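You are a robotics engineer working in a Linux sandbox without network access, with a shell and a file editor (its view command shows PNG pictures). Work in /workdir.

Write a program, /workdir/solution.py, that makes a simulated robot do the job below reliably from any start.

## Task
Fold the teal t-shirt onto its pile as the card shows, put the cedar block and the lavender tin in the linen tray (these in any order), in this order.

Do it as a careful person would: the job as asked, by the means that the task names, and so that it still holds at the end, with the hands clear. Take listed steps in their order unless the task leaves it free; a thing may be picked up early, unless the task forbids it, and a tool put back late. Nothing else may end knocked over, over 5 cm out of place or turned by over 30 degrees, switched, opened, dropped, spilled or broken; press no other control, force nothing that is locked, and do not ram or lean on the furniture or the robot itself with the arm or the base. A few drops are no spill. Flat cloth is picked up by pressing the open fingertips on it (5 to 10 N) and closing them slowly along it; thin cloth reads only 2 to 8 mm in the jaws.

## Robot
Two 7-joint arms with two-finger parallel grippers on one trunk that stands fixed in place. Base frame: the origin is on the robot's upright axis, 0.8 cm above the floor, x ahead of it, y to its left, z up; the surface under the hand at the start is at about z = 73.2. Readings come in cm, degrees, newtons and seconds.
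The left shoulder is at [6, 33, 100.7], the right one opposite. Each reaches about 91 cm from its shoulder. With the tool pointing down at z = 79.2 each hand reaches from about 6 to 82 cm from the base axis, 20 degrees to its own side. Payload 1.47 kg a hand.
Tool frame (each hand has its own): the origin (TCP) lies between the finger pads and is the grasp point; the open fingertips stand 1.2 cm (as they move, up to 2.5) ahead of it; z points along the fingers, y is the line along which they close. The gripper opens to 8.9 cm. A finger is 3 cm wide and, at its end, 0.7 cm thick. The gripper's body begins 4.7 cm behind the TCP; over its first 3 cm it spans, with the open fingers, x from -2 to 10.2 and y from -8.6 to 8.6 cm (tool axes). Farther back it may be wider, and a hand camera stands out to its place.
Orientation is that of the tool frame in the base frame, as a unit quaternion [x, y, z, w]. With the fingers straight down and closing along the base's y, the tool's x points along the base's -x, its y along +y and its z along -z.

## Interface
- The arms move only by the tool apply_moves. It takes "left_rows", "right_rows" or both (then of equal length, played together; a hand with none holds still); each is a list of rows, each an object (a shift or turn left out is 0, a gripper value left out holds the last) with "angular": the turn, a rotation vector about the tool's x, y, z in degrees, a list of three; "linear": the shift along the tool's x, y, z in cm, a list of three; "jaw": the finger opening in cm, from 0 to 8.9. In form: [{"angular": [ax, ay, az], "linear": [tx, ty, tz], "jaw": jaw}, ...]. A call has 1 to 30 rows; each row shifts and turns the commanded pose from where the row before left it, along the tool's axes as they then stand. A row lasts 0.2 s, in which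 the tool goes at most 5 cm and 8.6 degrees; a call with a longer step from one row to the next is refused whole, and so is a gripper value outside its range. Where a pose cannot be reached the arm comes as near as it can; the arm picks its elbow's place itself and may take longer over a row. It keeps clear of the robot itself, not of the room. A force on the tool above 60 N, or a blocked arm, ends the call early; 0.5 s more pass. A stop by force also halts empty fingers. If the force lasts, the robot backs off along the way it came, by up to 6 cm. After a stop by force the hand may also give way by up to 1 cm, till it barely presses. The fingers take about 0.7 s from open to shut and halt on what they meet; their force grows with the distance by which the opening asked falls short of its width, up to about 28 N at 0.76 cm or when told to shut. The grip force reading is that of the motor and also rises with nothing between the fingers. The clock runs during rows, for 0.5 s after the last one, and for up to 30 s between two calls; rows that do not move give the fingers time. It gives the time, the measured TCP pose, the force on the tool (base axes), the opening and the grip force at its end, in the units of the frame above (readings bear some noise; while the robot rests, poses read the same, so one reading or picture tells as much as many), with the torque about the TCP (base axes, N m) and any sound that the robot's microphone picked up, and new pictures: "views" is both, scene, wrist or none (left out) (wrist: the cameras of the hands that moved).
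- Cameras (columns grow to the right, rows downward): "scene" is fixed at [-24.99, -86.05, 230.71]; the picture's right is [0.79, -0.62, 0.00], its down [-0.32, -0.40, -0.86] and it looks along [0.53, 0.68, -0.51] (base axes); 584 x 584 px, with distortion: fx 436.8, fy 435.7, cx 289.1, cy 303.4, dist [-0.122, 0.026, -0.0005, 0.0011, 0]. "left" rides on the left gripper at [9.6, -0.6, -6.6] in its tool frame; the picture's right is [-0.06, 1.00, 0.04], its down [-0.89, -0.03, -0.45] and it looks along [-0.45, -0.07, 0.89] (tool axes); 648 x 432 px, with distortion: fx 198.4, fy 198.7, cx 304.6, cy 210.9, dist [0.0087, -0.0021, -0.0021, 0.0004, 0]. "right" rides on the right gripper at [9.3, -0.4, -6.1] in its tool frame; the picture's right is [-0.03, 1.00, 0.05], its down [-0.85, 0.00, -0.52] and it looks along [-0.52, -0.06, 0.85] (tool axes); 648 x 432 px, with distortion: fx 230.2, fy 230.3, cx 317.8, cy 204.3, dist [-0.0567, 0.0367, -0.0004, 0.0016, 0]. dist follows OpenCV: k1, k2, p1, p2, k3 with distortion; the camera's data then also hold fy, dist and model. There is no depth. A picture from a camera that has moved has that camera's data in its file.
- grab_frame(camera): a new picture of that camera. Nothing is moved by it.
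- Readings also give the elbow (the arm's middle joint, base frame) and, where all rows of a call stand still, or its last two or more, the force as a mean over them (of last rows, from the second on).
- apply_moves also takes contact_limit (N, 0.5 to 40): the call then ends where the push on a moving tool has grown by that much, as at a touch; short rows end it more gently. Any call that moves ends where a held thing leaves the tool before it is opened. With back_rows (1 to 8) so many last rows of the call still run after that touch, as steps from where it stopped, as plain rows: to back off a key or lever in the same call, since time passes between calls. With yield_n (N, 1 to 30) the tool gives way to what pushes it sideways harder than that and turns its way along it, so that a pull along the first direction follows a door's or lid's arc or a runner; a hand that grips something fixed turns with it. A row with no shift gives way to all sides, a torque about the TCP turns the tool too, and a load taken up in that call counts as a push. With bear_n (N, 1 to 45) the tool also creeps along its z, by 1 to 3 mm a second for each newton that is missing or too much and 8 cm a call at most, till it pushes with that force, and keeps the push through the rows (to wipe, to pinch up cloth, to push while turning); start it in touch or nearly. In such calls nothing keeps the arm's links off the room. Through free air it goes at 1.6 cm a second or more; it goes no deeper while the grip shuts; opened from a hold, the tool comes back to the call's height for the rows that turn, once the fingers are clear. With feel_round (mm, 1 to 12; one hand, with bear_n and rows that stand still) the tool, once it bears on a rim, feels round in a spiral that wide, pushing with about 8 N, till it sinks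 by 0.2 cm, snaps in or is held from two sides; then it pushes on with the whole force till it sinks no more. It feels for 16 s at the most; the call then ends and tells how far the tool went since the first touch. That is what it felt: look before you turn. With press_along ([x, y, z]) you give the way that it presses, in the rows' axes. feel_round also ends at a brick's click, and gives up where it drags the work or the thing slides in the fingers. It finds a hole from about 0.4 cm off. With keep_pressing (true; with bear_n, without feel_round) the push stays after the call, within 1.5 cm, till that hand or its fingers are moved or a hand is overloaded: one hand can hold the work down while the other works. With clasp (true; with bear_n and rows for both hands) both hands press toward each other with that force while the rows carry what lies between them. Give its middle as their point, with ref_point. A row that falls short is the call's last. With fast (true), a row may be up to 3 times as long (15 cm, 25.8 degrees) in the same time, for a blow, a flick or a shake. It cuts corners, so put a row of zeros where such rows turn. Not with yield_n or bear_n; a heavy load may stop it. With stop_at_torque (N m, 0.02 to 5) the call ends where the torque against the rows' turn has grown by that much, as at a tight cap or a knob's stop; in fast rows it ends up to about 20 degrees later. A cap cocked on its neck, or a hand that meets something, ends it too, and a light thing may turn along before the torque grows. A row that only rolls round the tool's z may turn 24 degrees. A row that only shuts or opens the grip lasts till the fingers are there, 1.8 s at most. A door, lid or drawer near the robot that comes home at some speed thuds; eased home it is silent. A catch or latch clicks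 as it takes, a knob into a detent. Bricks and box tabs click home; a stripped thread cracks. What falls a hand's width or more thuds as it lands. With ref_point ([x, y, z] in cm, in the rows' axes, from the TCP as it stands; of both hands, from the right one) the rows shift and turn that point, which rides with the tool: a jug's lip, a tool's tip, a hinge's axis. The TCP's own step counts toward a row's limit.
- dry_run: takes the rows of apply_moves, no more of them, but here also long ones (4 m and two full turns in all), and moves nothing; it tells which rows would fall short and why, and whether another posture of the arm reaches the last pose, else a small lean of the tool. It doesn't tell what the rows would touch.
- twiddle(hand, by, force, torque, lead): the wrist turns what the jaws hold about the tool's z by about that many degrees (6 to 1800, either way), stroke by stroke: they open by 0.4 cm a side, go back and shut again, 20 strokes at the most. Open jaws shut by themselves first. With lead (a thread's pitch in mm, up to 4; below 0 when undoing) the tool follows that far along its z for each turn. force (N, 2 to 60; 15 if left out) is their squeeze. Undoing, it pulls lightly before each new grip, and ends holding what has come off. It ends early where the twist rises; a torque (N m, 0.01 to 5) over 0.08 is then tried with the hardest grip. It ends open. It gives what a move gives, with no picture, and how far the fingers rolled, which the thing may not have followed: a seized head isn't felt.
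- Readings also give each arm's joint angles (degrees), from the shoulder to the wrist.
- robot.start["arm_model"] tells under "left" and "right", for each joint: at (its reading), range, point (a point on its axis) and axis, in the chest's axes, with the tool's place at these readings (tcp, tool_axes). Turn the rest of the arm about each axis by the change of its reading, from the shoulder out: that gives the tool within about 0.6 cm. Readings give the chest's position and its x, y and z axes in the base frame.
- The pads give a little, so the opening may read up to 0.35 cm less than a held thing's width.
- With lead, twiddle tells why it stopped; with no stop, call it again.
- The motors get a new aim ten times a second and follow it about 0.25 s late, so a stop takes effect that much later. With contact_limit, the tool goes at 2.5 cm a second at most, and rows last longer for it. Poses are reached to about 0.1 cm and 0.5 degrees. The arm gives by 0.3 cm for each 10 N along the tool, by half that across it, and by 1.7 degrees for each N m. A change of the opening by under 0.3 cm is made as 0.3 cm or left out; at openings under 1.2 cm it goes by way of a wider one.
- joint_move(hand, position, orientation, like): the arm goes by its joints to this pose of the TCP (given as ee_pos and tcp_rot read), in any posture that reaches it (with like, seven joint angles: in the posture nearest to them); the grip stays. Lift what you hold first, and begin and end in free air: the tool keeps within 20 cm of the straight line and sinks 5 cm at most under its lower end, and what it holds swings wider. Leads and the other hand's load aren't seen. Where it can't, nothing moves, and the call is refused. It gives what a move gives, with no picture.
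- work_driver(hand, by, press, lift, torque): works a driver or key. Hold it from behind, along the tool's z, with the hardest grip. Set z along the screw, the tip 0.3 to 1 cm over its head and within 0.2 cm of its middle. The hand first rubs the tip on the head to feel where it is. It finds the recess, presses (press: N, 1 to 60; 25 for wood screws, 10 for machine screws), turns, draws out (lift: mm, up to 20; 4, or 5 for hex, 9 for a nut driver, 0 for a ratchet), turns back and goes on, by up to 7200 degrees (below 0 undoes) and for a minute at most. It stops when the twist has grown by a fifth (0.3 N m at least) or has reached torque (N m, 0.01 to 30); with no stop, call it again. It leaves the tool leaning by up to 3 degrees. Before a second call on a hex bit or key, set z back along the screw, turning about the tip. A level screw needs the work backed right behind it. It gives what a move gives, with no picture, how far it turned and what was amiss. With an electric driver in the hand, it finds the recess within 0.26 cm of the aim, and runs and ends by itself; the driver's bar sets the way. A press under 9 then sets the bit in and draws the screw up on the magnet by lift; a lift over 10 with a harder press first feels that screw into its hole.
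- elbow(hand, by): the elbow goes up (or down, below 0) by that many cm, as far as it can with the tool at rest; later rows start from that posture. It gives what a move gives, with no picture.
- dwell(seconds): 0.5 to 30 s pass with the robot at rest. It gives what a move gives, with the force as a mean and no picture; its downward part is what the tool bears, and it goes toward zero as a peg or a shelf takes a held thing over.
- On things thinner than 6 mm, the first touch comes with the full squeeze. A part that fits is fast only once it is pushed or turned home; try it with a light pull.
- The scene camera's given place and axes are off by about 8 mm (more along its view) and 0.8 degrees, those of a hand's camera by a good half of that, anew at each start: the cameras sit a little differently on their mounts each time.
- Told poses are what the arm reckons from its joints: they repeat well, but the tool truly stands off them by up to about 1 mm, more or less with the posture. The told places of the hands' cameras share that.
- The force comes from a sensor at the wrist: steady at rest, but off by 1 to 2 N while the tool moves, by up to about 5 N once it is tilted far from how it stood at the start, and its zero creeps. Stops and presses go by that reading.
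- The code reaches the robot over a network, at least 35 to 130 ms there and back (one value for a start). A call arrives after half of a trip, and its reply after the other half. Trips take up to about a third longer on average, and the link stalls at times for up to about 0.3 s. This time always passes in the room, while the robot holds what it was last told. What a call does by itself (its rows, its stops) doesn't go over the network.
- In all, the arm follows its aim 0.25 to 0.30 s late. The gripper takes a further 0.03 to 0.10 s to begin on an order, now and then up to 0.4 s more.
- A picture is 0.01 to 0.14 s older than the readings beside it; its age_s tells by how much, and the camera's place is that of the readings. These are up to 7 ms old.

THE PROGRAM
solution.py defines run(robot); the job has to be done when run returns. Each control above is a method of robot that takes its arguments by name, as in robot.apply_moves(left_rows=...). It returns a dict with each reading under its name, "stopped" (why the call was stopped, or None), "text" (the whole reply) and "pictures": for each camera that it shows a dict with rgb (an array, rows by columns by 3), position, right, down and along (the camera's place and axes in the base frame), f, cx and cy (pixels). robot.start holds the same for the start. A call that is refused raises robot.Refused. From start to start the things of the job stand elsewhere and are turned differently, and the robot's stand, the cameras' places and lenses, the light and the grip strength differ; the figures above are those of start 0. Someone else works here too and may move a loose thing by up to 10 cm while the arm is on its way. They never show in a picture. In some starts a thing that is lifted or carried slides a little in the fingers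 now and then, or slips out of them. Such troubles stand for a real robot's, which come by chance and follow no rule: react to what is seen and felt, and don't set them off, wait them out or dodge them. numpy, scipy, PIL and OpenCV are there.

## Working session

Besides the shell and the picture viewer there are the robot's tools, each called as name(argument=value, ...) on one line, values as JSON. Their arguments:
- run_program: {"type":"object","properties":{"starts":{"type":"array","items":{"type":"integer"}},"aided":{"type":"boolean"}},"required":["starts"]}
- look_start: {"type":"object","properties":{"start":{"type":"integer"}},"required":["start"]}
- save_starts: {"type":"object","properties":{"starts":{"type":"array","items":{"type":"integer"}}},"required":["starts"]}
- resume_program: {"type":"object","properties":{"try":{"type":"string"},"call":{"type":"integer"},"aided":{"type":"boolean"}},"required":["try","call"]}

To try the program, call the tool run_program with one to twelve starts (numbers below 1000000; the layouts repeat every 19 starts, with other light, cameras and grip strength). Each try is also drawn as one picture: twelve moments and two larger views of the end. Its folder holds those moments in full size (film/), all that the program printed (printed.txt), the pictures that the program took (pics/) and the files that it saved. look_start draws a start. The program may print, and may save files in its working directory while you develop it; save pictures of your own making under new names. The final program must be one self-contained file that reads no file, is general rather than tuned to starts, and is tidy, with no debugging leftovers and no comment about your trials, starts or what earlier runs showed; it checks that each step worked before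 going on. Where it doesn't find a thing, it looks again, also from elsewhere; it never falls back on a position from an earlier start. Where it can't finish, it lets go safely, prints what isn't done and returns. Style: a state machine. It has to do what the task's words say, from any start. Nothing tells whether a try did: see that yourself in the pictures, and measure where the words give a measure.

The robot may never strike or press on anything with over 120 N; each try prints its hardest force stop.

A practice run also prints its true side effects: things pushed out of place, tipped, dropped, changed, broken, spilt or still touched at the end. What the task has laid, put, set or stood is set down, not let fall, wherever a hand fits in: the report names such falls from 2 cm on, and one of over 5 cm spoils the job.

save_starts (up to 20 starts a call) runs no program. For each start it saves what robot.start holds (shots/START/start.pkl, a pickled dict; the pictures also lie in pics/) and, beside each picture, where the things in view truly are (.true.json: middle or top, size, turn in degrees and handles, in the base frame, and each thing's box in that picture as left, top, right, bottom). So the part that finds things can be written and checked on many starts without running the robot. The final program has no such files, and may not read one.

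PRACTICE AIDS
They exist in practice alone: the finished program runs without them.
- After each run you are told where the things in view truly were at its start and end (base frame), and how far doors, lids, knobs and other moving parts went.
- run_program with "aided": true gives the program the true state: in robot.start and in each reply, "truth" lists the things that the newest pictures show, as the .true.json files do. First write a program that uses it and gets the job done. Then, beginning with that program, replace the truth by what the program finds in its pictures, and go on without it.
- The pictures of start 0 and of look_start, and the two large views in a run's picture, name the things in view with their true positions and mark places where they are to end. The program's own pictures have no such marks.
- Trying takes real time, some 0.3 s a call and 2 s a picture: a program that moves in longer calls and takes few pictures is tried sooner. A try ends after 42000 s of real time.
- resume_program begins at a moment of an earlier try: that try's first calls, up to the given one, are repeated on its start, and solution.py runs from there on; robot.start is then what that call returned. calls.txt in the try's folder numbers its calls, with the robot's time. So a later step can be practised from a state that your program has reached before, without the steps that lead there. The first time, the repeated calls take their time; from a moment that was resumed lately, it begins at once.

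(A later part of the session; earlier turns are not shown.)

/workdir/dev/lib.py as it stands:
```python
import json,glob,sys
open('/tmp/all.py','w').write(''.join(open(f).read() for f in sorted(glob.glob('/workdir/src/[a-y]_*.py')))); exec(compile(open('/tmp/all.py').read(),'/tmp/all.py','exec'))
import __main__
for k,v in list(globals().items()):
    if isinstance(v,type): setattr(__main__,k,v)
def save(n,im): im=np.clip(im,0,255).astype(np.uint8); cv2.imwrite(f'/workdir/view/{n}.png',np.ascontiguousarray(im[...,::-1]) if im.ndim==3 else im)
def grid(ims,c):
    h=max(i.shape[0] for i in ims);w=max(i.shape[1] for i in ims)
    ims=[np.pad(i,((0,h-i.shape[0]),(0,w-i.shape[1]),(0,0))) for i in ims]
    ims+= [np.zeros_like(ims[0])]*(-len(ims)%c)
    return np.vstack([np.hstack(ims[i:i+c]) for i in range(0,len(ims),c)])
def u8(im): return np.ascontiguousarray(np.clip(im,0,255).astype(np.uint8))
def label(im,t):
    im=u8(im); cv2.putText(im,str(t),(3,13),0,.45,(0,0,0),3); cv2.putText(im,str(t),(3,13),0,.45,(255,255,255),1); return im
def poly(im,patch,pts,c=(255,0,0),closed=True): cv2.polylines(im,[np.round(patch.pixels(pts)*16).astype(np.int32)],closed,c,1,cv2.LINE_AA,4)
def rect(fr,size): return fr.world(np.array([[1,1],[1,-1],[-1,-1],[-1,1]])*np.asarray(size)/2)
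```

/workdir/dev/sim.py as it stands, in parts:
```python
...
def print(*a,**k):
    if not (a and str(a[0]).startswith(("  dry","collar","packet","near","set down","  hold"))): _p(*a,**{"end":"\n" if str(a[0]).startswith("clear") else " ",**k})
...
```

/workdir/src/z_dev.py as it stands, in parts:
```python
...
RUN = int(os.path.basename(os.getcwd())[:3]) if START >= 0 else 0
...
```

run_program(starts=[0,1,2,3,4,5,6,7,9,14,17,18], aided=true)

```text
start 0: the program ran to its end; ended at 431 s after 183 calls; force stops 0; side effects: none; picture: runs/022_start0/film.png
truly, at the start (base frame, cm): teal baby t-shirt middle [76.3, 33.1, 76.2], its own corners (two of the hem, then the upper outer ends) [[79.0, 34.5, 73.3], [81.6, 28.3, 73.3], [79.8, 25.3, 73.2], [70.8, 38.8, 73.4]], the middle of its top edge [77.6, 30.4, 76.9], 23% lying open; cedar block middle [55.1, 48.0, 74.2], turned -113.0 degrees; linen tray top [68.2, -31.5, 73.6], turned -89.0 degrees; lavender tin middle [60.8, 32.9, 74.3], turned -24.0 degrees; folded baby t-shirt middle [63.5, -32.1, 76.6], turned -88.0 degrees; folded baby t-shirt middle [64.0, -31.5, 74.6], turned -91.0 degrees; linen tray middle [68.2, -31.5, 74.3], turned -89.0 degrees; folding card middle [92.1, -31.7, 84.8], turned -88.0 degrees
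truly, at the end (base frame, cm): teal baby t-shirt middle [61.0, 4.5, 73.7], its own corners (two of the hem, then the upper outer ends) [[56.7, -11.5, 74.6], [64.2, -11.2, 73.9], [79.9, 9.7, 73.5], [63.4, 13.6, 75.0]], the middle of its top edge [60.9, 19.0, 73.4], 63% lying open; cedar block middle [55.1, 48.0, 74.2], turned -113.0 degrees; linen tray top [68.2, -31.5, 73.6], turned -89.0 degrees; lavender tin middle [60.8, 32.9, 74.3], turned -24.0 degrees; folded baby t-shirt middle [63.5, -32.1, 76.6], turned -88.0 degrees; folded baby t-shirt middle [64.0, -31.5, 74.6], turned -91.0 degrees; linen tray middle [68.2, -31.5, 74.3], turned -89.0 degrees
truly, parts that move: brown carton back wall turns from 90 (shut) to 0 (open) degrees: 178 at the start, 178 to 178 on the way, 178 at the end; brown carton back bottom flap turns from 90 (shut) to 0 (open) degrees: 0 at the start, 0 to 0 on the way, 0 at the end

start 1: the program ran to its end; ended at 441 s after 185 calls; force stops 0; side effects: none; picture: runs/022_start1/film.png
truly, at the start (base frame, cm): teal baby t-shirt middle [79.9, 12.0, 78.3], its own corners (two of the hem, then the upper outer ends) [[84.9, 15.4, 75.1], [81.4, 14.1, 75.1], [71.9, 17.4, 75.6], [82.8, 2.7, 75.1]], the middle of its top edge [71.4, 8.0, 75.7], 24% lying open; cedar block middle [59.1, 25.7, 75.9], turned -95.0 degrees; linen tray top [65.2, -46.6, 75.4], turned -92.0 degrees; lavender tin middle [59.2, 11.0, 76.1], turned -18.0 degrees; folded baby t-shirt middle [60.7, -47.0, 78.4], turned -91.0 degrees; folded baby t-shirt middle [61.2, -46.4, 76.4], turned -93.0 degrees
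truly, at the end (base frame, cm): teal baby t-shirt middle [58.8, -11.6, 76.3], its own corners (two of the hem, then the upper outer ends) [[60.0, -25.1, 75.7], [65.4, -21.9, 75.1], [64.7, -1.0, 75.1], [57.1, -5.6, 76.9]], the middle of its top edge [60.5, -1.2, 75.7], 41% lying open; cedar block middle [59.1, 25.7, 75.9], turned -95.0 degrees; linen tray top [64.6, -47.8, 75.4], turned -93.0 degrees; lavender tin middle [59.2, 11.0, 76.1], turned -18.0 degrees; folded baby t-shirt middle [60.1, -48.1, 78.4], turned -92.0 degrees; folded baby t-shirt middle [60.7, -47.5, 76.4], turned -94.0 degrees; linen tray middle [64.6, -47.8, 76.1], turned -93.0 degrees; folding card middle [87.7, -53.8, 86.6], turned -95.0 degrees; brown carton back bottom flap middle [67.3, -31.9, 41.6], turned to 0.0 degrees (shut 90.0, open 0.0); brown carton left wall middle [62.6, -9.8, 41.3], turned to 2.0 degrees (shut 90.0, open 0.0)
truly, parts that move: brown carton left wall turns from 90 (shut) to 0 (open) degrees: 2 at the start, 2 to 2 on the way, 2 at the end; brown carton left bottom flap turns from 90 (shut) to 0 (open) degrees: 0 at the start, 0 to 0 on the way, 0 at the end; brown carton front bottom flap turns from 90 (shut) to 0 (open) degrees: 0 at the start, 0 to 0 on the way, 0 at the end; brown carton back bottom flap turns from 90 (shut) to 0 (open) degrees: 0 at the start, 0 to 0 on the way, 0 at the end

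start 2: the program ran to its end; ended at 434 s after 198 calls; force stops 0; side effects: none; picture: runs/022_start2/film.png
truly, at the start (base frame, cm): teal baby t-shirt middle [80.7, 21.4, 76.8], its own corners (two of the hem, then the upper outer ends) [[78.0, 20.3, 73.9], [75.8, 26.6, 73.9], [77.7, 29.4, 73.8], [85.8, 15.3, 74.0]], the middle of its top edge [79.6, 24.2, 77.5], 22% lying open; cedar block middle [63.7, 38.1, 74.7], turned -48.0 degrees; linen tray top [67.3, -42.4, 74.2], turned -97.0 degrees; lavender tin middle [60.9, 23.9, 74.8], turned 10.0 degrees; folded baby t-shirt middle [62.2, -42.4, 77.2], turned -95.0 degrees; folded baby t-shirt middle [62.8, -41.8, 75.2], turned -98.0 degrees; linen tray middle [67.3, -42.4, 74.9], turned -97.0 degrees
truly, at the end (base frame, cm): teal baby t-shirt middle [63.0, 3.6, 74.6], its own corners (two of the hem, then the upper outer ends) [[57.4, -13.3, 75.8], [69.7, -12.4, 73.9], [79.2, 9.3, 74.4], [65.5, 9.1, 75.3]], the middle of its top edge [61.2, 19.5, 73.9], 68% lying open; cedar block middle [63.7, 38.1, 74.7], turned -48.0 degrees; linen tray top [67.3, -42.4, 74.2], turned -97.0 degrees; lavender tin middle [60.9, 23.9, 74.8], turned 10.0 degrees; folded baby t-shirt middle [62.2, -42.4, 77.2], turned -95.0 degrees; folded baby t-shirt middle [62.8, -41.8, 75.2], turned -98.0 degrees; linen tray middle [67.3, -42.4, 74.9], turned -97.0 degrees
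truly, parts that move: brown carton left bottom flap turns from 90 (shut) to 0 (open) degrees: 0 at the start, 0 to 0 on the way, 0 at the end; brown carton front bottom flap turns from 90 (shut) to 0 (open) degrees: 0 at the start, 0 to 0 on the way, 0 at the end

start 3: the program ran to its end; ended at 438 s after 191 calls; force stops 0; side effects: none; picture: runs/022_start3/film.png
truly, at the start (base frame, cm): teal baby t-shirt middle [76.5, 38.1, 76.9], its own corners (two of the hem, then the upper outer ends) [[81.2, 42.0, 73.7], [77.9, 40.4, 73.7], [68.1, 42.7, 74.1], [80.5, 29.2, 73.6]], the middle of its top edge [68.6, 33.3, 74.2], 24% lying open; cedar block middle [56.0, 49.6, 74.6], turned -91.0 degrees; linen tray top [70.5, -23.5, 73.9], turned -90.0 degrees; lavender tin middle [56.4, 39.0, 74.7], turned 3.0 degrees; folded baby t-shirt middle [65.9, -24.0, 76.9], turned -89.0 degrees
truly, at the end (base frame, cm): teal baby t-shirt middle [62.3, 10.7, 74.2], its own corners (two of the hem, then the upper outer ends) [[72.3, 27.6, 73.8], [54.8, 26.7, 74.6], [63.3, 3.0, 74.0], [79.3, 6.0, 74.4]], the middle of its top edge [60.5, -4.5, 73.7], 72% lying open; cedar block middle [56.0, 49.6, 74.6], turned -91.0 degrees; linen tray top [70.5, -23.5, 73.9], turned -90.0 degrees; lavender tin middle [56.4, 39.0, 74.7], turned 3.0 degrees; folded baby t-shirt middle [64.7, -23.7, 76.9], turned -85.0 degrees; folded baby t-shirt middle [65.3, -23.3, 74.9], turned -88.0 degrees; linen tray middle [70.5, -23.5, 74.6], turned -90.0 degrees; folding card middle [93.7, -23.4, 85.2], turned -87.0 degrees
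truly, parts that move: brown carton back wall turns from 90 (shut) to 0 (open) degrees: 178 at the start, 178 to 178 on the way, 178 at the end; brown carton back bottom flap turns from 90 (shut) to 0 (open) degrees: 0 at the start, 0 to 0 on the way, 0 at the end

start 4: the program ran to its end; ended at 431 s after 197 calls; force stops 0; side effects: none; picture: runs/022_start4/film.png
truly, at the start (base frame, cm): teal baby t-shirt middle [75.8, 33.4, 76.6], its own corners (two of the hem, then the upper outer ends) [[73.2, 31.9, 73.7], [70.2, 37.9, 73.7], [71.7, 41.0, 73.7], [81.6, 28.0, 73.8]], the middle of its top edge [74.3, 36.0, 77.3], 22% lying open; cedar block middle [54.3, 44.0, 74.6], turned -49.0 degrees; linen tray top [69.9, -25.7, 74.0], turned -82.0 degrees; lavender tin middle [55.1, 34.1, 74.7], turned 20.0 degrees
truly, at the end (base frame, cm): teal baby t-shirt middle [60.7, 8.9, 74.2], its own corners (two of the hem, then the upper outer ends) [[69.5, 27.0, 74.4], [53.8, 24.9, 74.2], [63.5, 1.0, 74.8], [78.5, 2.8, 74.0]], the middle of its top edge [58.8, -6.3, 73.8], 73% lying open; cedar block middle [54.3, 44.0, 74.6], turned -49.0 degrees; linen tray top [69.9, -25.7, 74.0], turned -82.0 degrees; lavender tin middle [55.1, 34.1, 74.7], turned 20.0 degrees; folded baby t-shirt middle [65.5, -26.9, 77.0], turned -81.0 degrees; folded baby t-shirt middle [65.9, -26.2, 75.0], turned -83.0 degrees; linen tray middle [69.9, -25.7, 74.8], turned -82.0 degrees
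truly, parts that move: brown carton left wall turns from 90 (shut) to 0 (open) degrees: 2 at the start, 2 to 2 on the way, 2 at the end; brown carton back wall turns from 90 (shut) to 0 (open) degrees: 178 at the start, 178 to 178 on the way, 178 at the end; brown carton left bottom flap turns from 90 (shut) to 0 (open) degrees: 0 at the start, 0 to 0 on the way, 0 at the end; brown carton front bottom flap turns from 90 (shut) to 0 (open) degrees: 0 at the start, 0 to 0 on the way, 0 at the end; brown carton back top flap turns from 90 (shut) to 0 (open) degrees: 0 at the start, 0 to 0 on the way, 0 at the end; brown carton back bottom flap turns from 90 (shut) to 0 (open) degrees: 0 at the start, 0 to 0 on the way, 0 at the end; brown carton right wall turns from 90 (shut) to 0 (open) degrees: 2 at the start, 2 to 2 on the way, 2 at the end; brown carton right top flap turns from 90 (shut) to 0 (open) degrees: -0 at the start, -0 to -0 on the way, -0 at the end

start 5: the program ran to its end; ended at 432 s after 191 calls; force stops 0; side effects: none; picture: runs/022_start5/film.png
truly, at the start (base frame, cm): teal baby t-shirt middle [77.7, 35.9, 77.5], its own corners (two of the hem, then the upper outer ends) [[73.3, 31.7, 74.3], [76.5, 33.6, 74.3], [86.4, 31.7, 74.7], [73.4, 44.6, 74.2]], the middle of its top edge [85.5, 41.1, 74.8], 24% lying open; cedar block middle [55.1, 47.4, 75.1], turned -71.0 degrees; linen tray top [73.3, -26.0, 74.5], turned -87.0 degrees; lavender tin middle [56.2, 34.6, 75.3], turned 36.0 degrees; folded baby t-shirt middle [68.4, -26.8, 77.5], turned -86.0 degrees; folded baby t-shirt middle [68.9, -26.1, 75.5], turned -88.0 degrees; linen tray middle [73.3, -26.0, 75.2], turned -87.0 degrees
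truly, at the end (base frame, cm): teal baby t-shirt middle [63.1, 8.0, 74.8], its own corners (two of the hem, then the upper outer ends) [[65.6, 24.1, 74.3], [57.6, 25.5, 75.0], [68.8, 2.1, 75.9], [80.6, 2.4, 75.3]], the middle of its top edge [61.9, -7.2, 74.3], 63% lying open; cedar block middle [55.1, 47.4, 75.1], turned -71.0 degrees; linen tray top [73.3, -26.0, 74.5], turned -87.0 degrees; lavender tin middle [56.2, 34.6, 75.3], turned 36.0 degrees; folded baby t-shirt middle [68.9, -26.1, 75.5], turned -88.0 degrees; folded baby t-shirt middle [68.4, -26.8, 77.5], turned -86.0 degrees; linen tray middle [73.3, -26.0, 75.2], turned -87.0 degrees; folding card middle [96.1, -23.1, 85.8], turned -84.0 degrees; olive soap middle [54.9, 36.0, 42.0], turned -86.0 degrees; brown carton left bottom flap middle [61.4, 21.1, 40.5], turned to 0.0 degrees (shut 90.0, open 0.0); brown carton back top flap middle [63.3, -6.4, 40.8], turned to 0.0 degrees (shut 90.0, open 0.0)
truly, parts that move: brown carton back wall turns from 90 (shut) to 0 (open) degrees: 178 at the start, 178 to 178 on the way, 178 at the end; brown carton back top flap turns from 90 (shut) to 0 (open) degrees: 0 at the start, 0 to 0 on the way, 0 at the end; brown carton back bottom flap turns from 90 (shut) to 0 (open) degrees: 0 at the start, 0 to 0 on the way, 0 at the end; brown carton left bottom flap turns from 90 (shut) to 0 (open) degrees: 0 at the start, 0 to 0 on the way, 0 at the end

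start 6: the program ran to its end; ended at 526 s after 252 calls; force stops 0; side effects: none; picture: runs/022_start6/film.png
truly, at the start (base frame, cm): teal baby t-shirt middle [76.7, 42.0, 76.1], its own corners (two of the hem, then the upper outer ends) [[79.3, 43.6, 73.3], [82.4, 37.6, 73.3], [80.9, 34.5, 73.2], [70.8, 47.2, 73.3]], the middle of its top edge [78.3, 39.4, 76.9], 23% lying open; cedar block middle [54.4, 54.0, 74.1], turned -127.0 degrees; linen tray top [74.7, -24.3, 73.6], turned -85.0 degrees; lavender tin middle [58.2, 43.9, 74.2], turned 11.0 degrees; folded baby t-shirt middle [69.8, -25.3, 76.6], turned -84.0 degrees; folded baby t-shirt middle [70.3, -24.6, 74.6], turned -86.0 degrees; linen tray middle [74.7, -24.3, 74.3], turned -85.0 degrees
truly, at the end (base frame, cm): teal baby t-shirt middle [78.5, 10.8, 74.8], its own corners (two of the hem, then the upper outer ends) [[80.3, 22.6, 73.3], [76.5, 18.3, 73.3], [81.7, 3.5, 74.8], [69.8, 10.0, 76.7]], the middle of its top edge [74.9, -0.7, 74.2], 41% lying open; cedar block middle [54.4, 54.0, 74.1], turned -127.0 degrees; linen tray top [74.7, -24.4, 73.6], turned -85.0 degrees; lavender tin middle [58.2, 43.9, 74.2], turned 11.0 degrees; folding card middle [97.4, -20.6, 84.8], turned -84.0 degrees; linen tray middle [74.7, -24.4, 74.3], turned -85.0 degrees; folded baby t-shirt middle [70.3, -24.6, 74.6], turned -86.0 degrees; folded baby t-shirt middle [69.8, -25.3, 76.6], turned -84.0 degrees
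truly, parts that move: brown carton back bottom flap turns from 90 (shut) to 0 (open) degrees: 0 at the start, 0 to 0 on the way, 0 at the end; brown carton front bottom flap turns from 90 (shut) to 0 (open) degrees: 0 at the start, 0 to 0 on the way, 0 at the end; brown carton left bottom flap turns from 90 (shut) to 0 (open) degrees: 0 at the start, 0 to 0 on the way, 0 at the end

start 7: the program ran to its end; ended at 460 s after 204 calls; force stops 0; side effects: none; picture: runs/022_start7/film.png
truly, at the start (base frame, cm): teal baby t-shirt middle [77.9, 19.0, 77.6], its own corners (two of the hem, then the upper outer ends) [[81.3, 23.5, 74.9], [83.2, 15.4, 74.9], [80.1, 9.4, 76.0], [72.0, 16.1, 74.9]], the middle of its top edge [74.6, 14.1, 80.5], 24% lying open; cedar block middle [59.8, 36.1, 75.8], turned -85.0 degrees; linen tray top [66.6, -45.3, 75.1], turned -101.0 degrees; lavender tin middle [61.1, 26.0, 75.9], turned 6.0 degrees; folded baby t-shirt middle [61.9, -44.9, 78.2], turned -100.0 degrees; folded baby t-shirt middle [62.5, -44.4, 76.2], turned -102.0 degrees
truly, at the end (base frame, cm): teal baby t-shirt middle [75.6, 0.7, 75.5], its own corners (two of the hem, then the upper outer ends) [[59.4, -10.5, 75.5], [60.9, 13.5, 75.7], [83.3, 18.0, 75.2], [82.0, -19.7, 75.9]], the middle of its top edge [83.5, -1.1, 78.5], 77% lying open; cedar block middle [59.8, 36.1, 75.8], turned -85.0 degrees; linen tray top [66.6, -45.3, 75.1], turned -101.0 degrees; lavender tin middle [61.1, 26.0, 75.9], turned 6.0 degrees; folding card middle [90.8, -42.5, 86.4], turned -91.0 degrees; linen tray middle [66.6, -45.3, 75.8], turned -101.0 degrees; folded baby t-shirt middle [62.5, -44.4, 76.2], turned -102.0 degrees; folded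 baby t-shirt middle [61.9, -44.9, 78.2], turned -100.0 degrees
truly, parts that move: brown carton left wall turns from 90 (shut) to 0 (open) degrees: 2 at the start, 2 to 2 on the way, 2 at the end; brown carton left bottom flap turns from 90 (shut) to 0 (open) degrees: 0 at the start, 0 to 0 on the way, 0 at the end; brown carton front bottom flap turns from 90 (shut) to 0 (open) degrees: 0 at the start, 0 to 0 on the way, 0 at the end; brown carton back bottom flap turns from 90 (shut) to 0 (open) degrees: 0 at the start, 0 to 0 on the way, 0 at the end

start 9: the program ran to its end; ended at 447 s after 190 calls; force stops 0; side effects: none; picture: runs/022_start9/film.png
truly, at the start (base frame, cm): teal baby t-shirt middle [80.6, 20.5, 77.5], its own corners (two of the hem, then the upper outer ends) [[77.8, 19.4, 74.7], [75.6, 25.7, 74.7], [77.6, 28.5, 74.6], [85.6, 14.4, 74.7]], the middle of its top edge [79.5, 23.3, 78.3], 22% lying open; cedar block middle [60.5, 39.5, 75.5], turned -72.0 degrees; linen tray top [66.4, -39.3, 75.0], turned -94.0 degrees; lavender tin middle [63.1, 23.9, 75.6], turned 19.0 degrees; folded baby t-shirt middle [61.5, -39.5, 78.0], turned -93.0 degrees; folded baby t-shirt middle [62.1, -38.9, 76.0], turned -96.0 degrees
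truly, at the end (base frame, cm): teal baby t-shirt middle [62.5, -1.4, 75.0], its own corners (two of the hem, then the upper outer ends) [[72.7, 15.6, 74.7], [57.2, 14.8, 75.9], [64.3, -9.9, 75.5], [79.8, -9.4, 74.9]], the middle of its top edge [58.9, -15.8, 74.7], 73% lying open; cedar block middle [60.5, 39.5, 75.5], turned -72.0 degrees; linen tray top [66.4, -39.3, 75.0], turned -94.0 degrees; lavender tin middle [63.0, 24.0, 75.6], turned 19.0 degrees; folded baby t-shirt middle [62.1, -38.9, 76.0], turned -96.0 degrees; folded baby t-shirt middle [61.5, -39.5, 78.0], turned -93.0 degrees; linen tray middle [66.4, -39.3, 75.7], turned -94.0 degrees; folding card middle [90.1, -41.2, 86.2], turned -95.0 degrees; olive soap middle [57.9, 23.9, 42.4], turned -94.0 degrees; brown carton back bottom flap middle [62.7, -19.5, 41.2], turned to 0.0 degrees (shut 90.0, open 0.0); brown carton left bottom flap middle [61.6, 1.0, 40.9], turned to 0.0 degrees (shut 90.0, open 0.0); brown carton front bottom flap middle [61.5, -2.5, 40.2], turned to 0.0 degrees (shut 90.0, open 0.0)
truly, parts that move: brown carton left bottom flap turns from 90 (shut) to 0 (open) degrees: 0 at the start, 0 to 0 on the way, 0 at the end; brown carton front bottom flap turns from 90 (shut) to 0 (open) degrees: 0 at the start, 0 to 0 on the way, 0 at the end; brown carton back bottom flap turns from 90 (shut) to 0 (open) degrees: 0 at the start, 0 to 0 on the way, 0 at the end

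start 14: the program ran to its end; ended at 389 s after 202 calls; force stops 0; side effects: none; picture: runs/022_start14/film.png
truly, at the start (base frame, cm): teal baby t-shirt middle [76.3, 17.4, 77.9], its own corners (two of the hem, then the upper outer ends) [[81.1, 21.1, 74.6], [77.7, 19.5, 74.6], [68.0, 22.2, 75.1], [79.9, 8.3, 74.6]], the middle of its top edge [68.1, 12.8, 75.2], 24% lying open; cedar block middle [59.2, 30.2, 75.5], turned -114.0 degrees; linen tray top [67.2, -44.8, 74.9], turned -91.0 degrees; lavender tin middle [58.5, 18.4, 75.6], turned -13.0 degrees; folded baby t-shirt middle [62.6, -45.2, 77.9], turned -90.0 degrees; folded baby t-shirt middle [63.2, -44.6, 75.9], turned -93.0 degrees; linen tray middle [67.2, -44.8, 75.6], turned -91.0 degrees
truly, at the end (base frame, cm): teal baby t-shirt middle [60.6, -45.3, 80.0], its own corners (two of the hem, then the upper outer ends) [[70.8, -39.0, 79.7], [69.5, -52.7, 80.8], [61.8, -41.6, 80.8], [59.1, -48.8, 79.4]], the middle of its top edge [69.3, -44.6, 79.8], 29% lying open; cedar block middle [77.7, -40.4, 75.9], turned 179.0 degrees; lavender tin middle [78.0, -49.5, 76.0], turned -59.0 degrees; folded baby t-shirt middle [61.3, -45.0, 77.9], turned -90.0 degrees; folded baby t-shirt middle [63.0, -44.5, 75.9], turned -93.0 degrees; linen tray middle [67.2, -44.8, 75.6], turned -91.0 degrees; folding card middle [90.3, -46.1, 86.1], turned -88.0 degrees

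start 17: the program ran to its end; ended at 432 s after 187 calls; force stops 0; side effects: none; picture: runs/022_start17/film.png
truly, at the start (base frame, cm): teal baby t-shirt middle [76.2, 25.9, 78.0], its own corners (two of the hem, then the upper outer ends) [[78.9, 27.2, 75.1], [81.5, 21.0, 75.1], [79.7, 18.0, 75.1], [70.8, 31.7, 75.2]], the middle of its top edge [77.5, 23.1, 78.7], 23% lying open; cedar block middle [56.1, 39.1, 76.0], turned -76.0 degrees; linen tray top [68.6, -41.3, 75.4], turned -89.0 degrees; lavender tin middle [54.3, 27.7, 76.0], turned -17.0 degrees; folded baby t-shirt middle [63.9, -41.9, 78.4], turned -87.0 degrees; folded baby t-shirt middle [64.4, -41.3, 76.4], turned -90.0 degrees; linen tray middle [68.6, -41.3, 76.1], turned -89.0 degrees
truly, at the end (base frame, cm): teal baby t-shirt middle [62.7, 1.1, 75.5], its own corners (two of the hem, then the upper outer ends) [[69.4, -16.1, 75.1], [56.8, -15.3, 76.1], [64.2, 10.1, 77.1], [79.1, 3.8, 75.1]], the middle of its top edge [61.1, 12.9, 75.1], 67% lying open; cedar block middle [56.1, 39.1, 76.0], turned -76.0 degrees; linen tray top [68.6, -41.3, 75.4], turned -89.0 degrees; lavender tin middle [54.3, 27.7, 76.0], turned -17.0 degrees; folded baby t-shirt middle [63.9, -41.9, 78.4], turned -87.0 degrees; folded baby t-shirt middle [64.4, -41.3, 76.4], turned -90.0 degrees; linen tray middle [68.6, -41.3, 76.1], turned -89.0 degrees; folding card middle [91.0, -35.8, 86.6], turned -87.0 degrees; brown carton back top flap middle [60.2, -18.2, 41.6], turned to 0.0 degrees (shut 90.0, open 0.0); brown carton back wall middle [53.6, -11.5, 41.6], turned to 178.0 degrees (shut 90.0, open 0.0)
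truly, parts that move: brown carton back wall turns from 90 (shut) to 0 (open) degrees: 178 at the start, 178 to 178 on the way, 178 at the end; brown carton back bottom flap turns from 90 (shut) to 0 (open) degrees: 0 at the start, 0 to 0 on the way, 0 at the end; brown carton back top flap turns from 90 (shut) to 0 (open) degrees: 0 at the start, 0 to 0 on the way, 0 at the end

start 18: the program ran to its end; ended at 493 s after 210 calls; force stops 0; side effects: none; picture: runs/022_start18/film.png
truly, at the start (base frame, cm): teal baby t-shirt middle [76.1, 25.4, 76.5], its own corners (two of the hem, then the upper outer ends) [[82.0, 28.3, 75.2], [86.2, 20.5, 74.5], [84.1, 18.9, 75.3], [72.0, 29.1, 74.4]], the middle of its top edge [76.9, 22.6, 77.2], 27% lying open; cedar block middle [56.9, 33.8, 75.4], turned -121.0 degrees; linen tray top [73.9, -41.5, 74.7], turned -88.0 degrees; lavender tin middle [56.8, 25.3, 75.4], turned 6.0 degrees
truly, at the end (base frame, cm): teal baby t-shirt middle [77.1, 0.5, 75.7], its own corners (two of the hem, then the upper outer ends) [[81.7, 21.0, 75.5], [65.4, 8.6, 75.4], [68.7, -12.2, 75.6], [70.7, -2.3, 77.3]], the middle of its top edge [84.5, -14.6, 77.4], 56% lying open; cedar block middle [56.9, 33.8, 75.4], turned -121.0 degrees; linen tray top [73.9, -41.5, 74.7], turned -88.0 degrees; lavender tin middle [57.2, 25.0, 75.4], turned 6.0 degrees; folding card middle [97.6, -34.4, 86.0], turned -86.0 degrees; linen tray middle [73.9, -41.5, 75.4], turned -88.0 degrees; folded baby t-shirt middle [69.8, -41.5, 75.7], turned -90.0 degrees; folded baby t-shirt middle [69.3, -42.1, 77.7], turned -87.0 degrees
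truly, parts that move: brown carton left wall turns from 90 (shut) to 0 (open) degrees: 2 at the start, 2 to 2 on the way, 2 at the end; brown carton left bottom flap turns from 90 (shut) to 0 (open) degrees: 0 at the start, 0 to 0 on the way, 0 at the end; brown carton front bottom flap turns from 90 (shut) to 0 (open) degrees: 0 at the start, 0 to 0 on the way, 0 at the end; brown carton back wall turns from 90 (shut) to 0 (open) degrees: 178 at the start, 178 to 178 on the way, 178 at the end; brown carton back bottom flap turns from 90 (shut) to 0 (open) degrees: 0 at the start, 0 to 0 on the way, 0 at the end
```

```bash
cd /workdir; python3 dev/st.py 022
```

```text
0: >U 42.0 m0.29[-7.8 15.7]D >Sl69 m0.61[2.7 6.4]? >Slf-34 m0.6[6.6 8.9]U >Slf-24 m0.67[6.7 7.7]D >Slf-26 m0.76[2.8 7.2]? >Slf-19 m1.02 >U 43.9 m0.26[-10.8 13.3]U >Sl64 m1.08 >U 43.6 m0.19[-7.9 15.6]U >Sl69 m0.71[2.4 5.3]? t 426.3
1: >U 40.4 m0.22[-11.5 14.2]U >Sl75 m1.09 >U 38.9 m0.24[-8.8 13.9]U >Sl70 m0.44[4.5 3.5]D >Slf-26 m0.34[4.6 6.9]D >Slf-17 m0.74[18.5 -11.1]? >U 32.3 32.5 43.4 m0.25[-11.1 13.3]U >Sl67 m0.79[-0.7 5.8]? >Sl0 t 418.0
2: >U 39.3 m0.36[25.8 -5.2]? >Sr70 m0.63[6.8 3.9]U >Srf19 m0.34[7.5 8.3]U >Srf20 m0.29[7.5 7.4]D >FAR [34.2 16.1] 0.92 >TURN [34.8 16.2] 0.9 >HEM [17.8 16.5] 0.93 >stack >check_stack [-9.2 -8.5] [9.3 9.6] [18.1 17.8] 0.86 yaw 6 top8.9 >fetch >U 41.0 m0.25[-10.6 14.1]U >Sl76 m0.7[2.9 5.5]? >Slf-32 m0.41[3.6 5.6]D >Slf-16 m0.47[5.4 6.]U t 428.6
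3: >U 37.2 m0.4[21.6 -9.2]? >Sr61 m0.8[19.2 -9.3]? >U 42.5 m0.21[-8.2 15.]D >Sr-74 m0.49[2.3 5.1]? >Srf35 m0.35[3.3 5.9]U >Srf20 m0.88 >U 41.9 m0.14[-8. 16.2]D >Sr-71 m0.45[4.4 5.5]D >Srf32 m0.3[6.1 6.6]U >Srf16 m0.52[7.1 5.8]D >Srf22 t 418.6
4: >U 39.9 m0.3[-9.4 12.7]U >Sl66 m0.53[1.7 3.6]? >Slf-36 m0.33[5.5 7.2]D >Slf-21 m0.68[3.3 7.5]U >Slf-26 m0.83 >U 36.6 m0.27[11.6 -2.2]? >Sl-9 m0.74[-16.2 12.9]? >Sl60 >U 40.8 m0.19[26.2 -4.8]? >Sr69 m0.45[5.9 5.4]D >Srf23 m0.27[6. 7.]U t 423.4
5: >U 42.3 m0.55flatD >Sr67 m0.21[5. 6.2]U >Srf24 m0.18[6.8 4.7]D >Srf15 m0.25[6.6 7.3]U >Srf17 m0.28[6. 5.6]D >Srf15 m0.46[7.6 4.5]U >Srf9 >U 40.7 m0.25[-11.7 12.9]U >Sr-69 m1.07 >U 42.1 m0.2[-7.8 15.7]U >Sr-75 t 410.1
6: >U 40.8 m0.21[-8. 15.8]D >U 40.3 m0.29[17.5 -11.9]? >Sl-33 m0.53[2.9 6.9]? >Slf-28 m0.33[7.1 7.1]U >Slf-22 m0.25[5.7 8.1]D >Slf-24 m0.34[7. 7.1]U >Slf-19 m0.17[6. 9.]D >FAR [35.1 15.] 0.92 >TURN [34.7 15.8] 0.91 >HEM [18.7 16.2] 0.93 >stack >check_stack [-8.9 -8.4] [9.9 8.7] [18.6 17.1] 0.89 yaw 3 top8.3 >smooth >check_stack [-9.4 -8.5] [9.7 8.8] [19.1 17.3] 0.88 yaw 3 top7.4 >fetch >U 30.6 32.1 32.3 t 427.2
7: >U 35.5 36.5 m0.32[11.4 -5.8]? >Sl-11 m0.72[-1.7 7.3]? >Slf-37 m0.59[2.3 6.9]? >Slf-28 m0.53[5.8 8.4]U >Slf-19 m0.37[5.5 7.4]D >Slf-23 m0.48[5.2 7.1]U >Slf-18 >U 36.3 m0.51[-9.6 7.8]? >Sl62 m1.0 >U 34.3 34.8 37.7 t 360.4
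9: >U 37.1 m0.38[2.7 -1.6]? >Slf21 m1.18 >U 39.2 m0.7[-9.4 13.]D >Sr-76 m1.07 >U 38.6 m0.57[8.2 -3.]? >Sr-3 m1.21 >Srf28 m1.0 >U 43.7 m0.22[-8.2 15.]D >Sr-67 m0.55[3.3 5.2]D >Srf33 t 427.0
14: >U 40.0 m0.25[23.8 -7.2]? >Sl-65 m0.24[4.8 4.9]D >Slf-21 m0.38[6.2 6.7]U >Slf-18 m0.25[6.6 8.3]D >FAR [34.9 16.4] 0.9 >TURN [34.5 16.3] 0.91 >HEM [17.8 16.9] 0.93 >stack >check_stack [-9.3 -9.2] [8.5 8.] [17.7 16.9] 0.9 yaw -2 top9.3 >smooth >check_stack [-9.8 -9.] [7.9 7.9] [17.4 16.9] 0.91 yaw -2 top7.4 >take_stock >pick >stow >take_stock >pick >pass_on >pick >stow >take_stock t 383.3
17: >U 37.6 m0.27[11.4 -4.8]? >Sl-9 m0.63[-0.2 6.5]? >Slf-30 m0.83 >U 43.0 m0.25[-7.3 15.6]D >Sl72 m0.55[3.4 5.1]D >Slf-32 m0.61[8. 6.4]U >Slf-15 m0.72[21.1 -9.1]? >U 42.8 m0.2[-7.4 15.7]D >Sl72 m0.52[3.7 5.9]D >Slf-32 m0.46[5.9 6.2]U >Slf-17 t 410.9
18: >U 40.8 m0.25[-7.6 15.7]D >Sl73 m0.61[1.7 5.8]? >Slf-40 m0.31[4.8 7.4]U >Slf-23 m0.63[0.5 4.5]? >Slf-32 m0.35[4.8 8.6]U >Slf-27 m0.25[3.8 6.8]D >Slf-23 >U 34.8 35.4 35.9 m0.35[9.7 -0.5]? >Sl-5 m0.85 >U 35.4 31.4 38.7 t 390.2
```

```bash
cd /workdir/dev; python3 kv.py 7 4.2 22_0/cloth@1:8 22_5/cloth@1:8 22_6/cloth@2:9 22_18/cloth@1:8 22_7/cloth@1:8
```

```text
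(no output)
```

View /workdir/view/a.png

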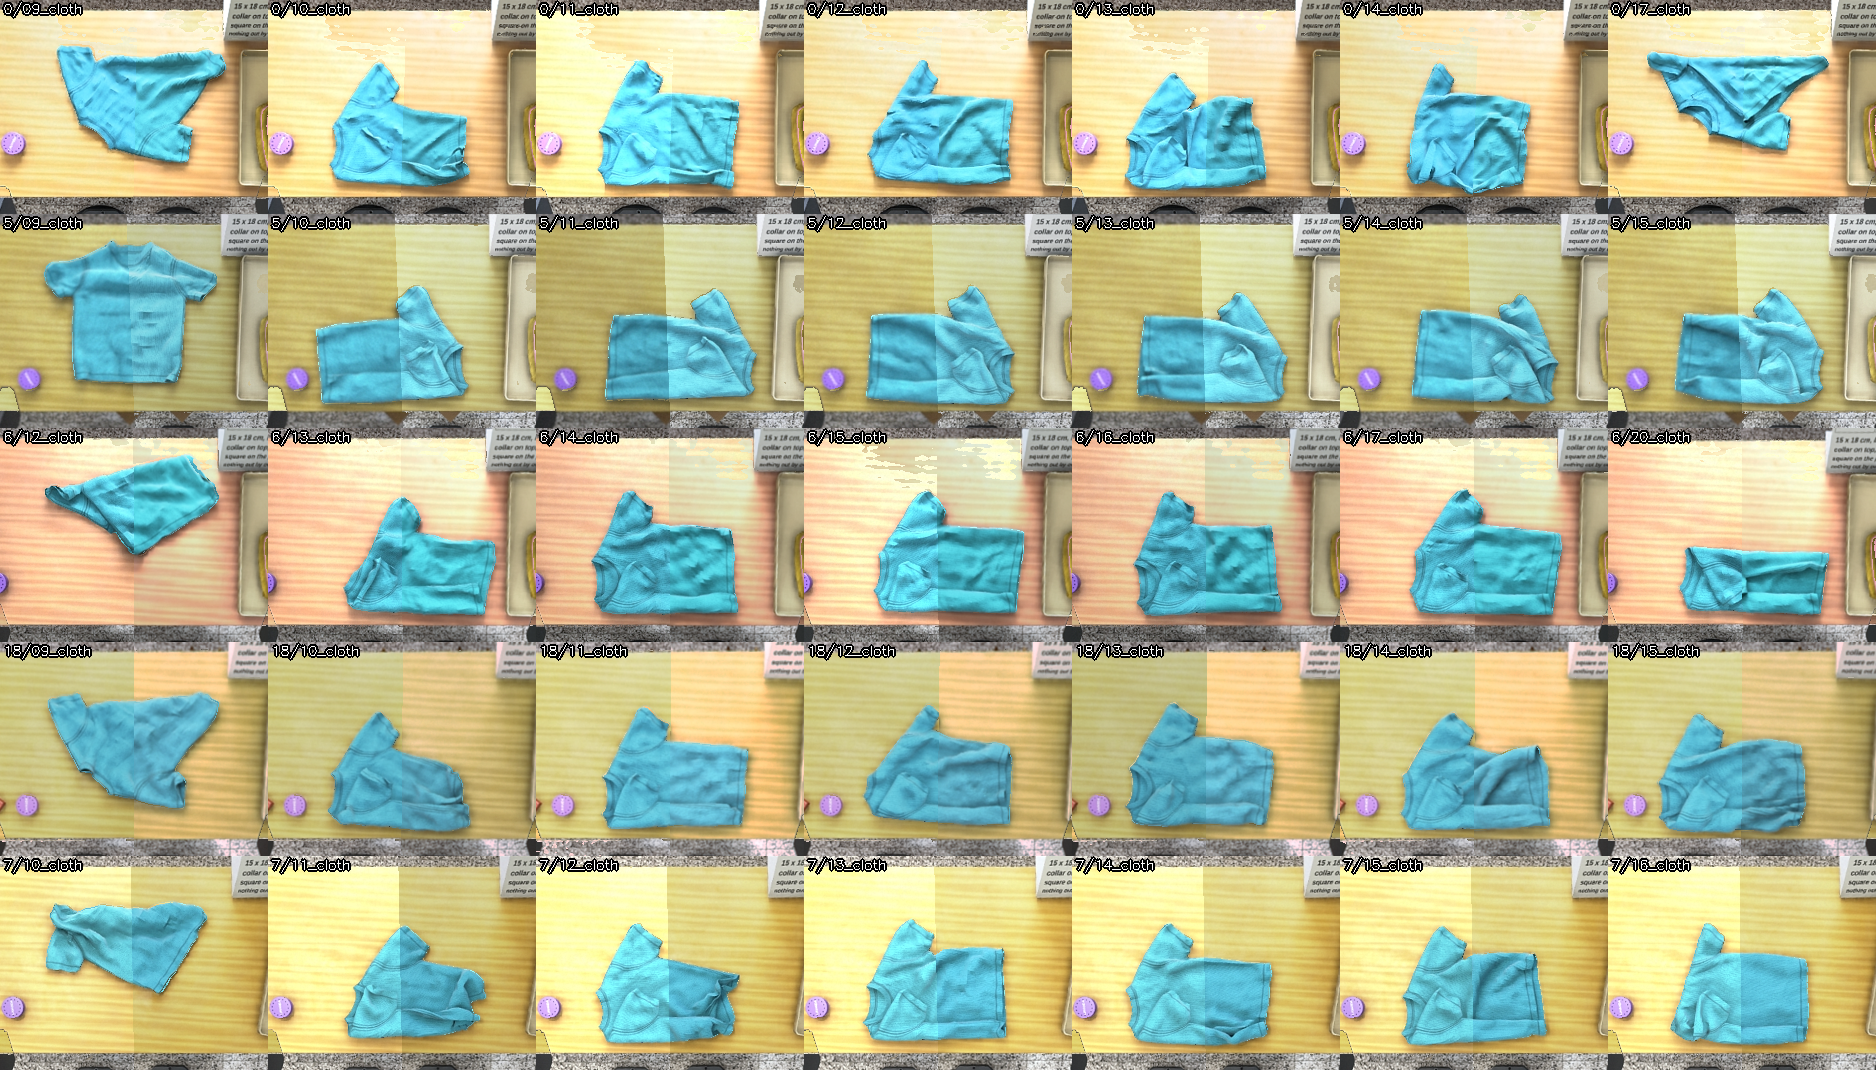

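```bash
cd /workdir; ls runs/022_start5 runs/022_start5/film | head -60 | tr '\n' ' '; echo; grep -n -A14 "STATE spread" runs/022_start5/printed.txt | sed -n 17,32p | cut -c1-220; python3 -c "
from PIL import Image; import glob
print(Image.open(sorted(glob.glob('runs/022_start5/film/*.png'))[3]).size)"; cat dev/lib.py; cat dev/sv.py
```

```text
runs/022_start5: calls.txt film film.png k001_survey.pkl k002_down.pkl k003_down.pkl k004_down.pkl k005_down.pkl k006_cloth.pkl k007_trail.pkl k008_trail.pkl k009_cloth.pkl k010_cloth.pkl k011_cloth.pkl k012_cloth.pkl k013_cloth.pkl k014_cloth.pkl k015_cloth.pkl k016_trail.pkl k017_trail.pkl k018_cloth.pkl k019_cloth.pkl k020_trail.pkl k021_trail.pkl k022_cloth.pkl k104_job.pkl k106_job.pkl k108_job.pkl k110_job.pkl k112_job.pkl k114_job.pkl k116_job.pkl k118_job.pkl k120_job.pkl k122_job.pkl k123_job.pkl k125_job.pkl pics printed.txt solution.py  runs/022_start5/film: 00_0s.png 01_23s.png 02_48s.png 03_72s.png 04_102s.png 05_125s.png 06_164s.png 07_203s.png 08_255s.png 09_300s.png 10_385s.png 11_432s.png 
80:STATE spread t 134.7
81-  keep 108 job
82-  hold 1 right slack 0.9 barred False
83-spread right flips True askew 24 35 20
84-  pinch n12 dt3.7 t138 r943 | l [67.7 30.6 74.8] F0 3.51 q[ -8  42  13  89 -11  49 -49] | r [80.1  7.6 74.9] F1 3.43 q[ -3  92  65  52 -20  18 -63] 
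85-  squeeze n8 dt2.2 t141 r970 | l [66.4 30.4 74.3] F5 0.43 q[ -8  40  13  94 -12  46 -49] | r [79.1  8.8 74.3] F4 0.23 q[ -3  92  64  55 -21  15 -62] 
86-  carry n21 dt5.0 t146 r1027 | l [ 85.9  28.9 109. ] F0 0.43 q[-16  37  26  64   9  37 -77] | r [ 82.9   2.5 114.7] F1 0.23 q[ -7  50  55  61 -31  19 -50] 
87-  carry n29 dt6.6 t152 r1099 | l [54.3 25.9 75.1] F1 0.39 q[-21  20  26 132  24  21 -83] | r [64.5  2.2 75.1] F1 0.2 q[ -2  55  41  84 -27  37 -35] 
88-  let_go n7 dt2.8 t155 r1125 | l [58.  26.8 81.1] F0 3.0 q[-20  17  23 123  20  33 -79] | r [68.2  2.1 81.1] F1 3.04 q[ -1  57  43  71 -26  49 -37] 
89-STATE inspect t 155.0
90-  lift_hands n2 dt1.1 t156 r1126 | l [57.9 30.8 89.1] F0 3.0 q[-25   8  22 118  20  47 -81] | r [68.2 -2.  89.2] F1 3.04 q[ -7  48  47  73 -21  57 -41] 
91-  look n10 dt3.5 t160 r1129 | l [ 57.1  23.9 103.4] F1 8.89 q[-36 -24  46 133  13  26   7] | r [ 59.7  -3.9 103.3] F1 8.89 q[ -2   2  34 112 -32  34  48] 
92-  keep 11 cloth
93-  TRUE top 2.7
94-misfit 0.18 yaw -93 crease [6.8 4.7] down True
95:STATE spread t 159.6
(640, 400)
import json,glob,sys
open('/tmp/all.py','w').write(''.join(open(f).read() for f in sorted(glob.glob('/workdir/src/[a-y]_*.py')))); exec(compile(open('/tmp/all.py').read(),'/tmp/all.py','exec'))
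import __main__
for k,v in list(globals().items()):
    if isinstance(v,type): setattr(__main__,k,v)
def save(n,im): im=np.clip(im,0,255).astype(np.uint8); cv2.imwrite(f'/workdir/view/{n}.png',np.ascontiguousarray(im[...,::-1]) if im.ndim==3 else im)
def grid(ims,c):
    h=max(i.shape[0] for i in ims);w=max(i.shape[1] for i in ims)
    ims=[np.pad(i,((0,h-i.shape[0]),(0,w-i.shape[1]),(0,0))) for i in ims]
    ims+= [np.zeros_like(ims[0])]*(-len(ims)%c)
    return np.vstack([np.hstack(ims[i:i+c]) for i in range(0,len(ims),c)])
def u8(im): return np.ascontiguousarray(np.clip(im,0,255).astype(np.uint8))
def label(im,t):
    im=u8(im); cv2.putText(im,str(t),(3,13),0,.45,(0,0,0),3); cv2.putText(im,str(t),(3,13),0,.45,(255,255,255),1); return im
def poly(im,patch,pts,c=(255,0,0),closed=True): cv2.polylines(im,[np.round(patch.pixels(pts)*16).astype(np.int32)],closed,c,1,cv2.LINE_AA,4)
def rect(fr,size): return fr.world(np.array([[1,1],[1,-1],[-1,-1],[-1,1]])*np.asarray(size)/2)
"""sv.py cols scale run_start/hand@slice ...: central crops of wrist pictures"""
from lib import *
ims=[]
for a in sys.argv[3:]:
    d,sel=a.split('/'); r,s=d.split('_'); D=glob.glob(f'/workdir/runs/{int(r):03d}_start{s}')+glob.glob(f'/workdir/runs/{int(r):03d}_start{s}_*')
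    fs=sorted(glob.glob(D[0]+'/pics/*t.png'))
    for n in sel.split(','):
        for f in (eval('fs['+n+']') if ':' in n else [f for f in fs if os.path.basename(f).lstrip('0').startswith(n[:-1]+'_'+n[-1])]):
            im=cv2.imread(f)[20:380,120:520,::-1]; sc=float(sys.argv[2]); ims.append(label(cv2.resize(im,None,fx=sc,fy=sc,interpolation=cv2.INTER_AREA),s+' '+os.path.basename(f)[:5]))
save('a',grid(ims,int(sys.argv[1])))
```

```bash
cd /workdir/dev; cat > fm.py <<'E'
"""fm.py RUN state step [cols]: film frames taken at the end of the step-th call of this state (step -1: list)"""
from lib import *
run,state,step=int(sys.argv[1]),sys.argv[2],eval('['+sys.argv[3]+']'); ims=[]
for d in sorted(glob.glob(f'/workdir/runs/{run:03d}_*')):
    calls=[]; st=None
    for l in open(d+'/printed.txt'):
        w=l.split()
        if w[:1]==['STATE']: st=w[1]; k=0
        elif len(w)>4 and w[1][0]=='n' and w[2][:2]=='dt': calls.append((int(w[3][1:]),st,k,w[0])); k+=1
    for f in sorted(glob.glob(d+'/film/*.png'))[1:-1]:
        t=int(f.split('_')[-1][:-5]); c=min(calls,key=lambda c:abs(c[0]-t))
        if c[1]==state and step==[-1]: print(d[14:],t,c[0],c[2],c[3],end='; ')
        if c[1]==state and c[2] in step: ims.append(label(cv2.imread(f)[...,::-1],d[18:]+f' {t} {c[2]}'))
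if ims: save('a',grid(ims[:12],int(sys.argv[4]))); print(len(ims))
E
python3 fm.py 22 spread -1; echo; python3 fm.py 22 spread 2 3
```

```text
022_start0 132 132 3 carry; 022_start0 158 158 4 let_go; 022_start0 201 201 2 carry; 022_start0 239 239 4 let_go; 022_start1 203 203 0 pinch; 022_start1 244 244 3 carry; 022_start14 117 117 2 carry; 022_start14 142 142 2 carry; 022_start17 121 121 2 carry; 022_start17 157 157 4 let_go; 022_start17 242 242 3 carry; 022_start17 367 367 1 squeeze; 022_start18 127 127 3 carry; 022_start18 165 165 1 squeeze; 022_start18 215 215 0 pinch; 022_start2 122 122 3 carry; 022_start2 150 150 3 carry; 022_start3 122 122 2 carry; 022_start3 250 250 3 carry; 022_start3 383 383 3 carry; 022_start4 124 124 3 carry; 022_start4 152 152 3 carry; 022_start4 199 199 3 carry; 022_start4 297 297 1 squeeze; 022_start5 125 125 3 carry; 022_start5 164 164 0 pinch; 022_start5 203 203 3 carry; 022_start5 255 255 3 carry; 022_start6 171 171 0 pinch; 022_start6 221 221 1 squeeze; 022_start6 279 279 4 let_go; 022_start7 124 124 0 pinch; 022_start7 149 149 0 pinch; 022_start9 109 109 0 pinch; 022_start9 199 199 1 squeeze; 022_start9 319 319 2 carry; 
6
```

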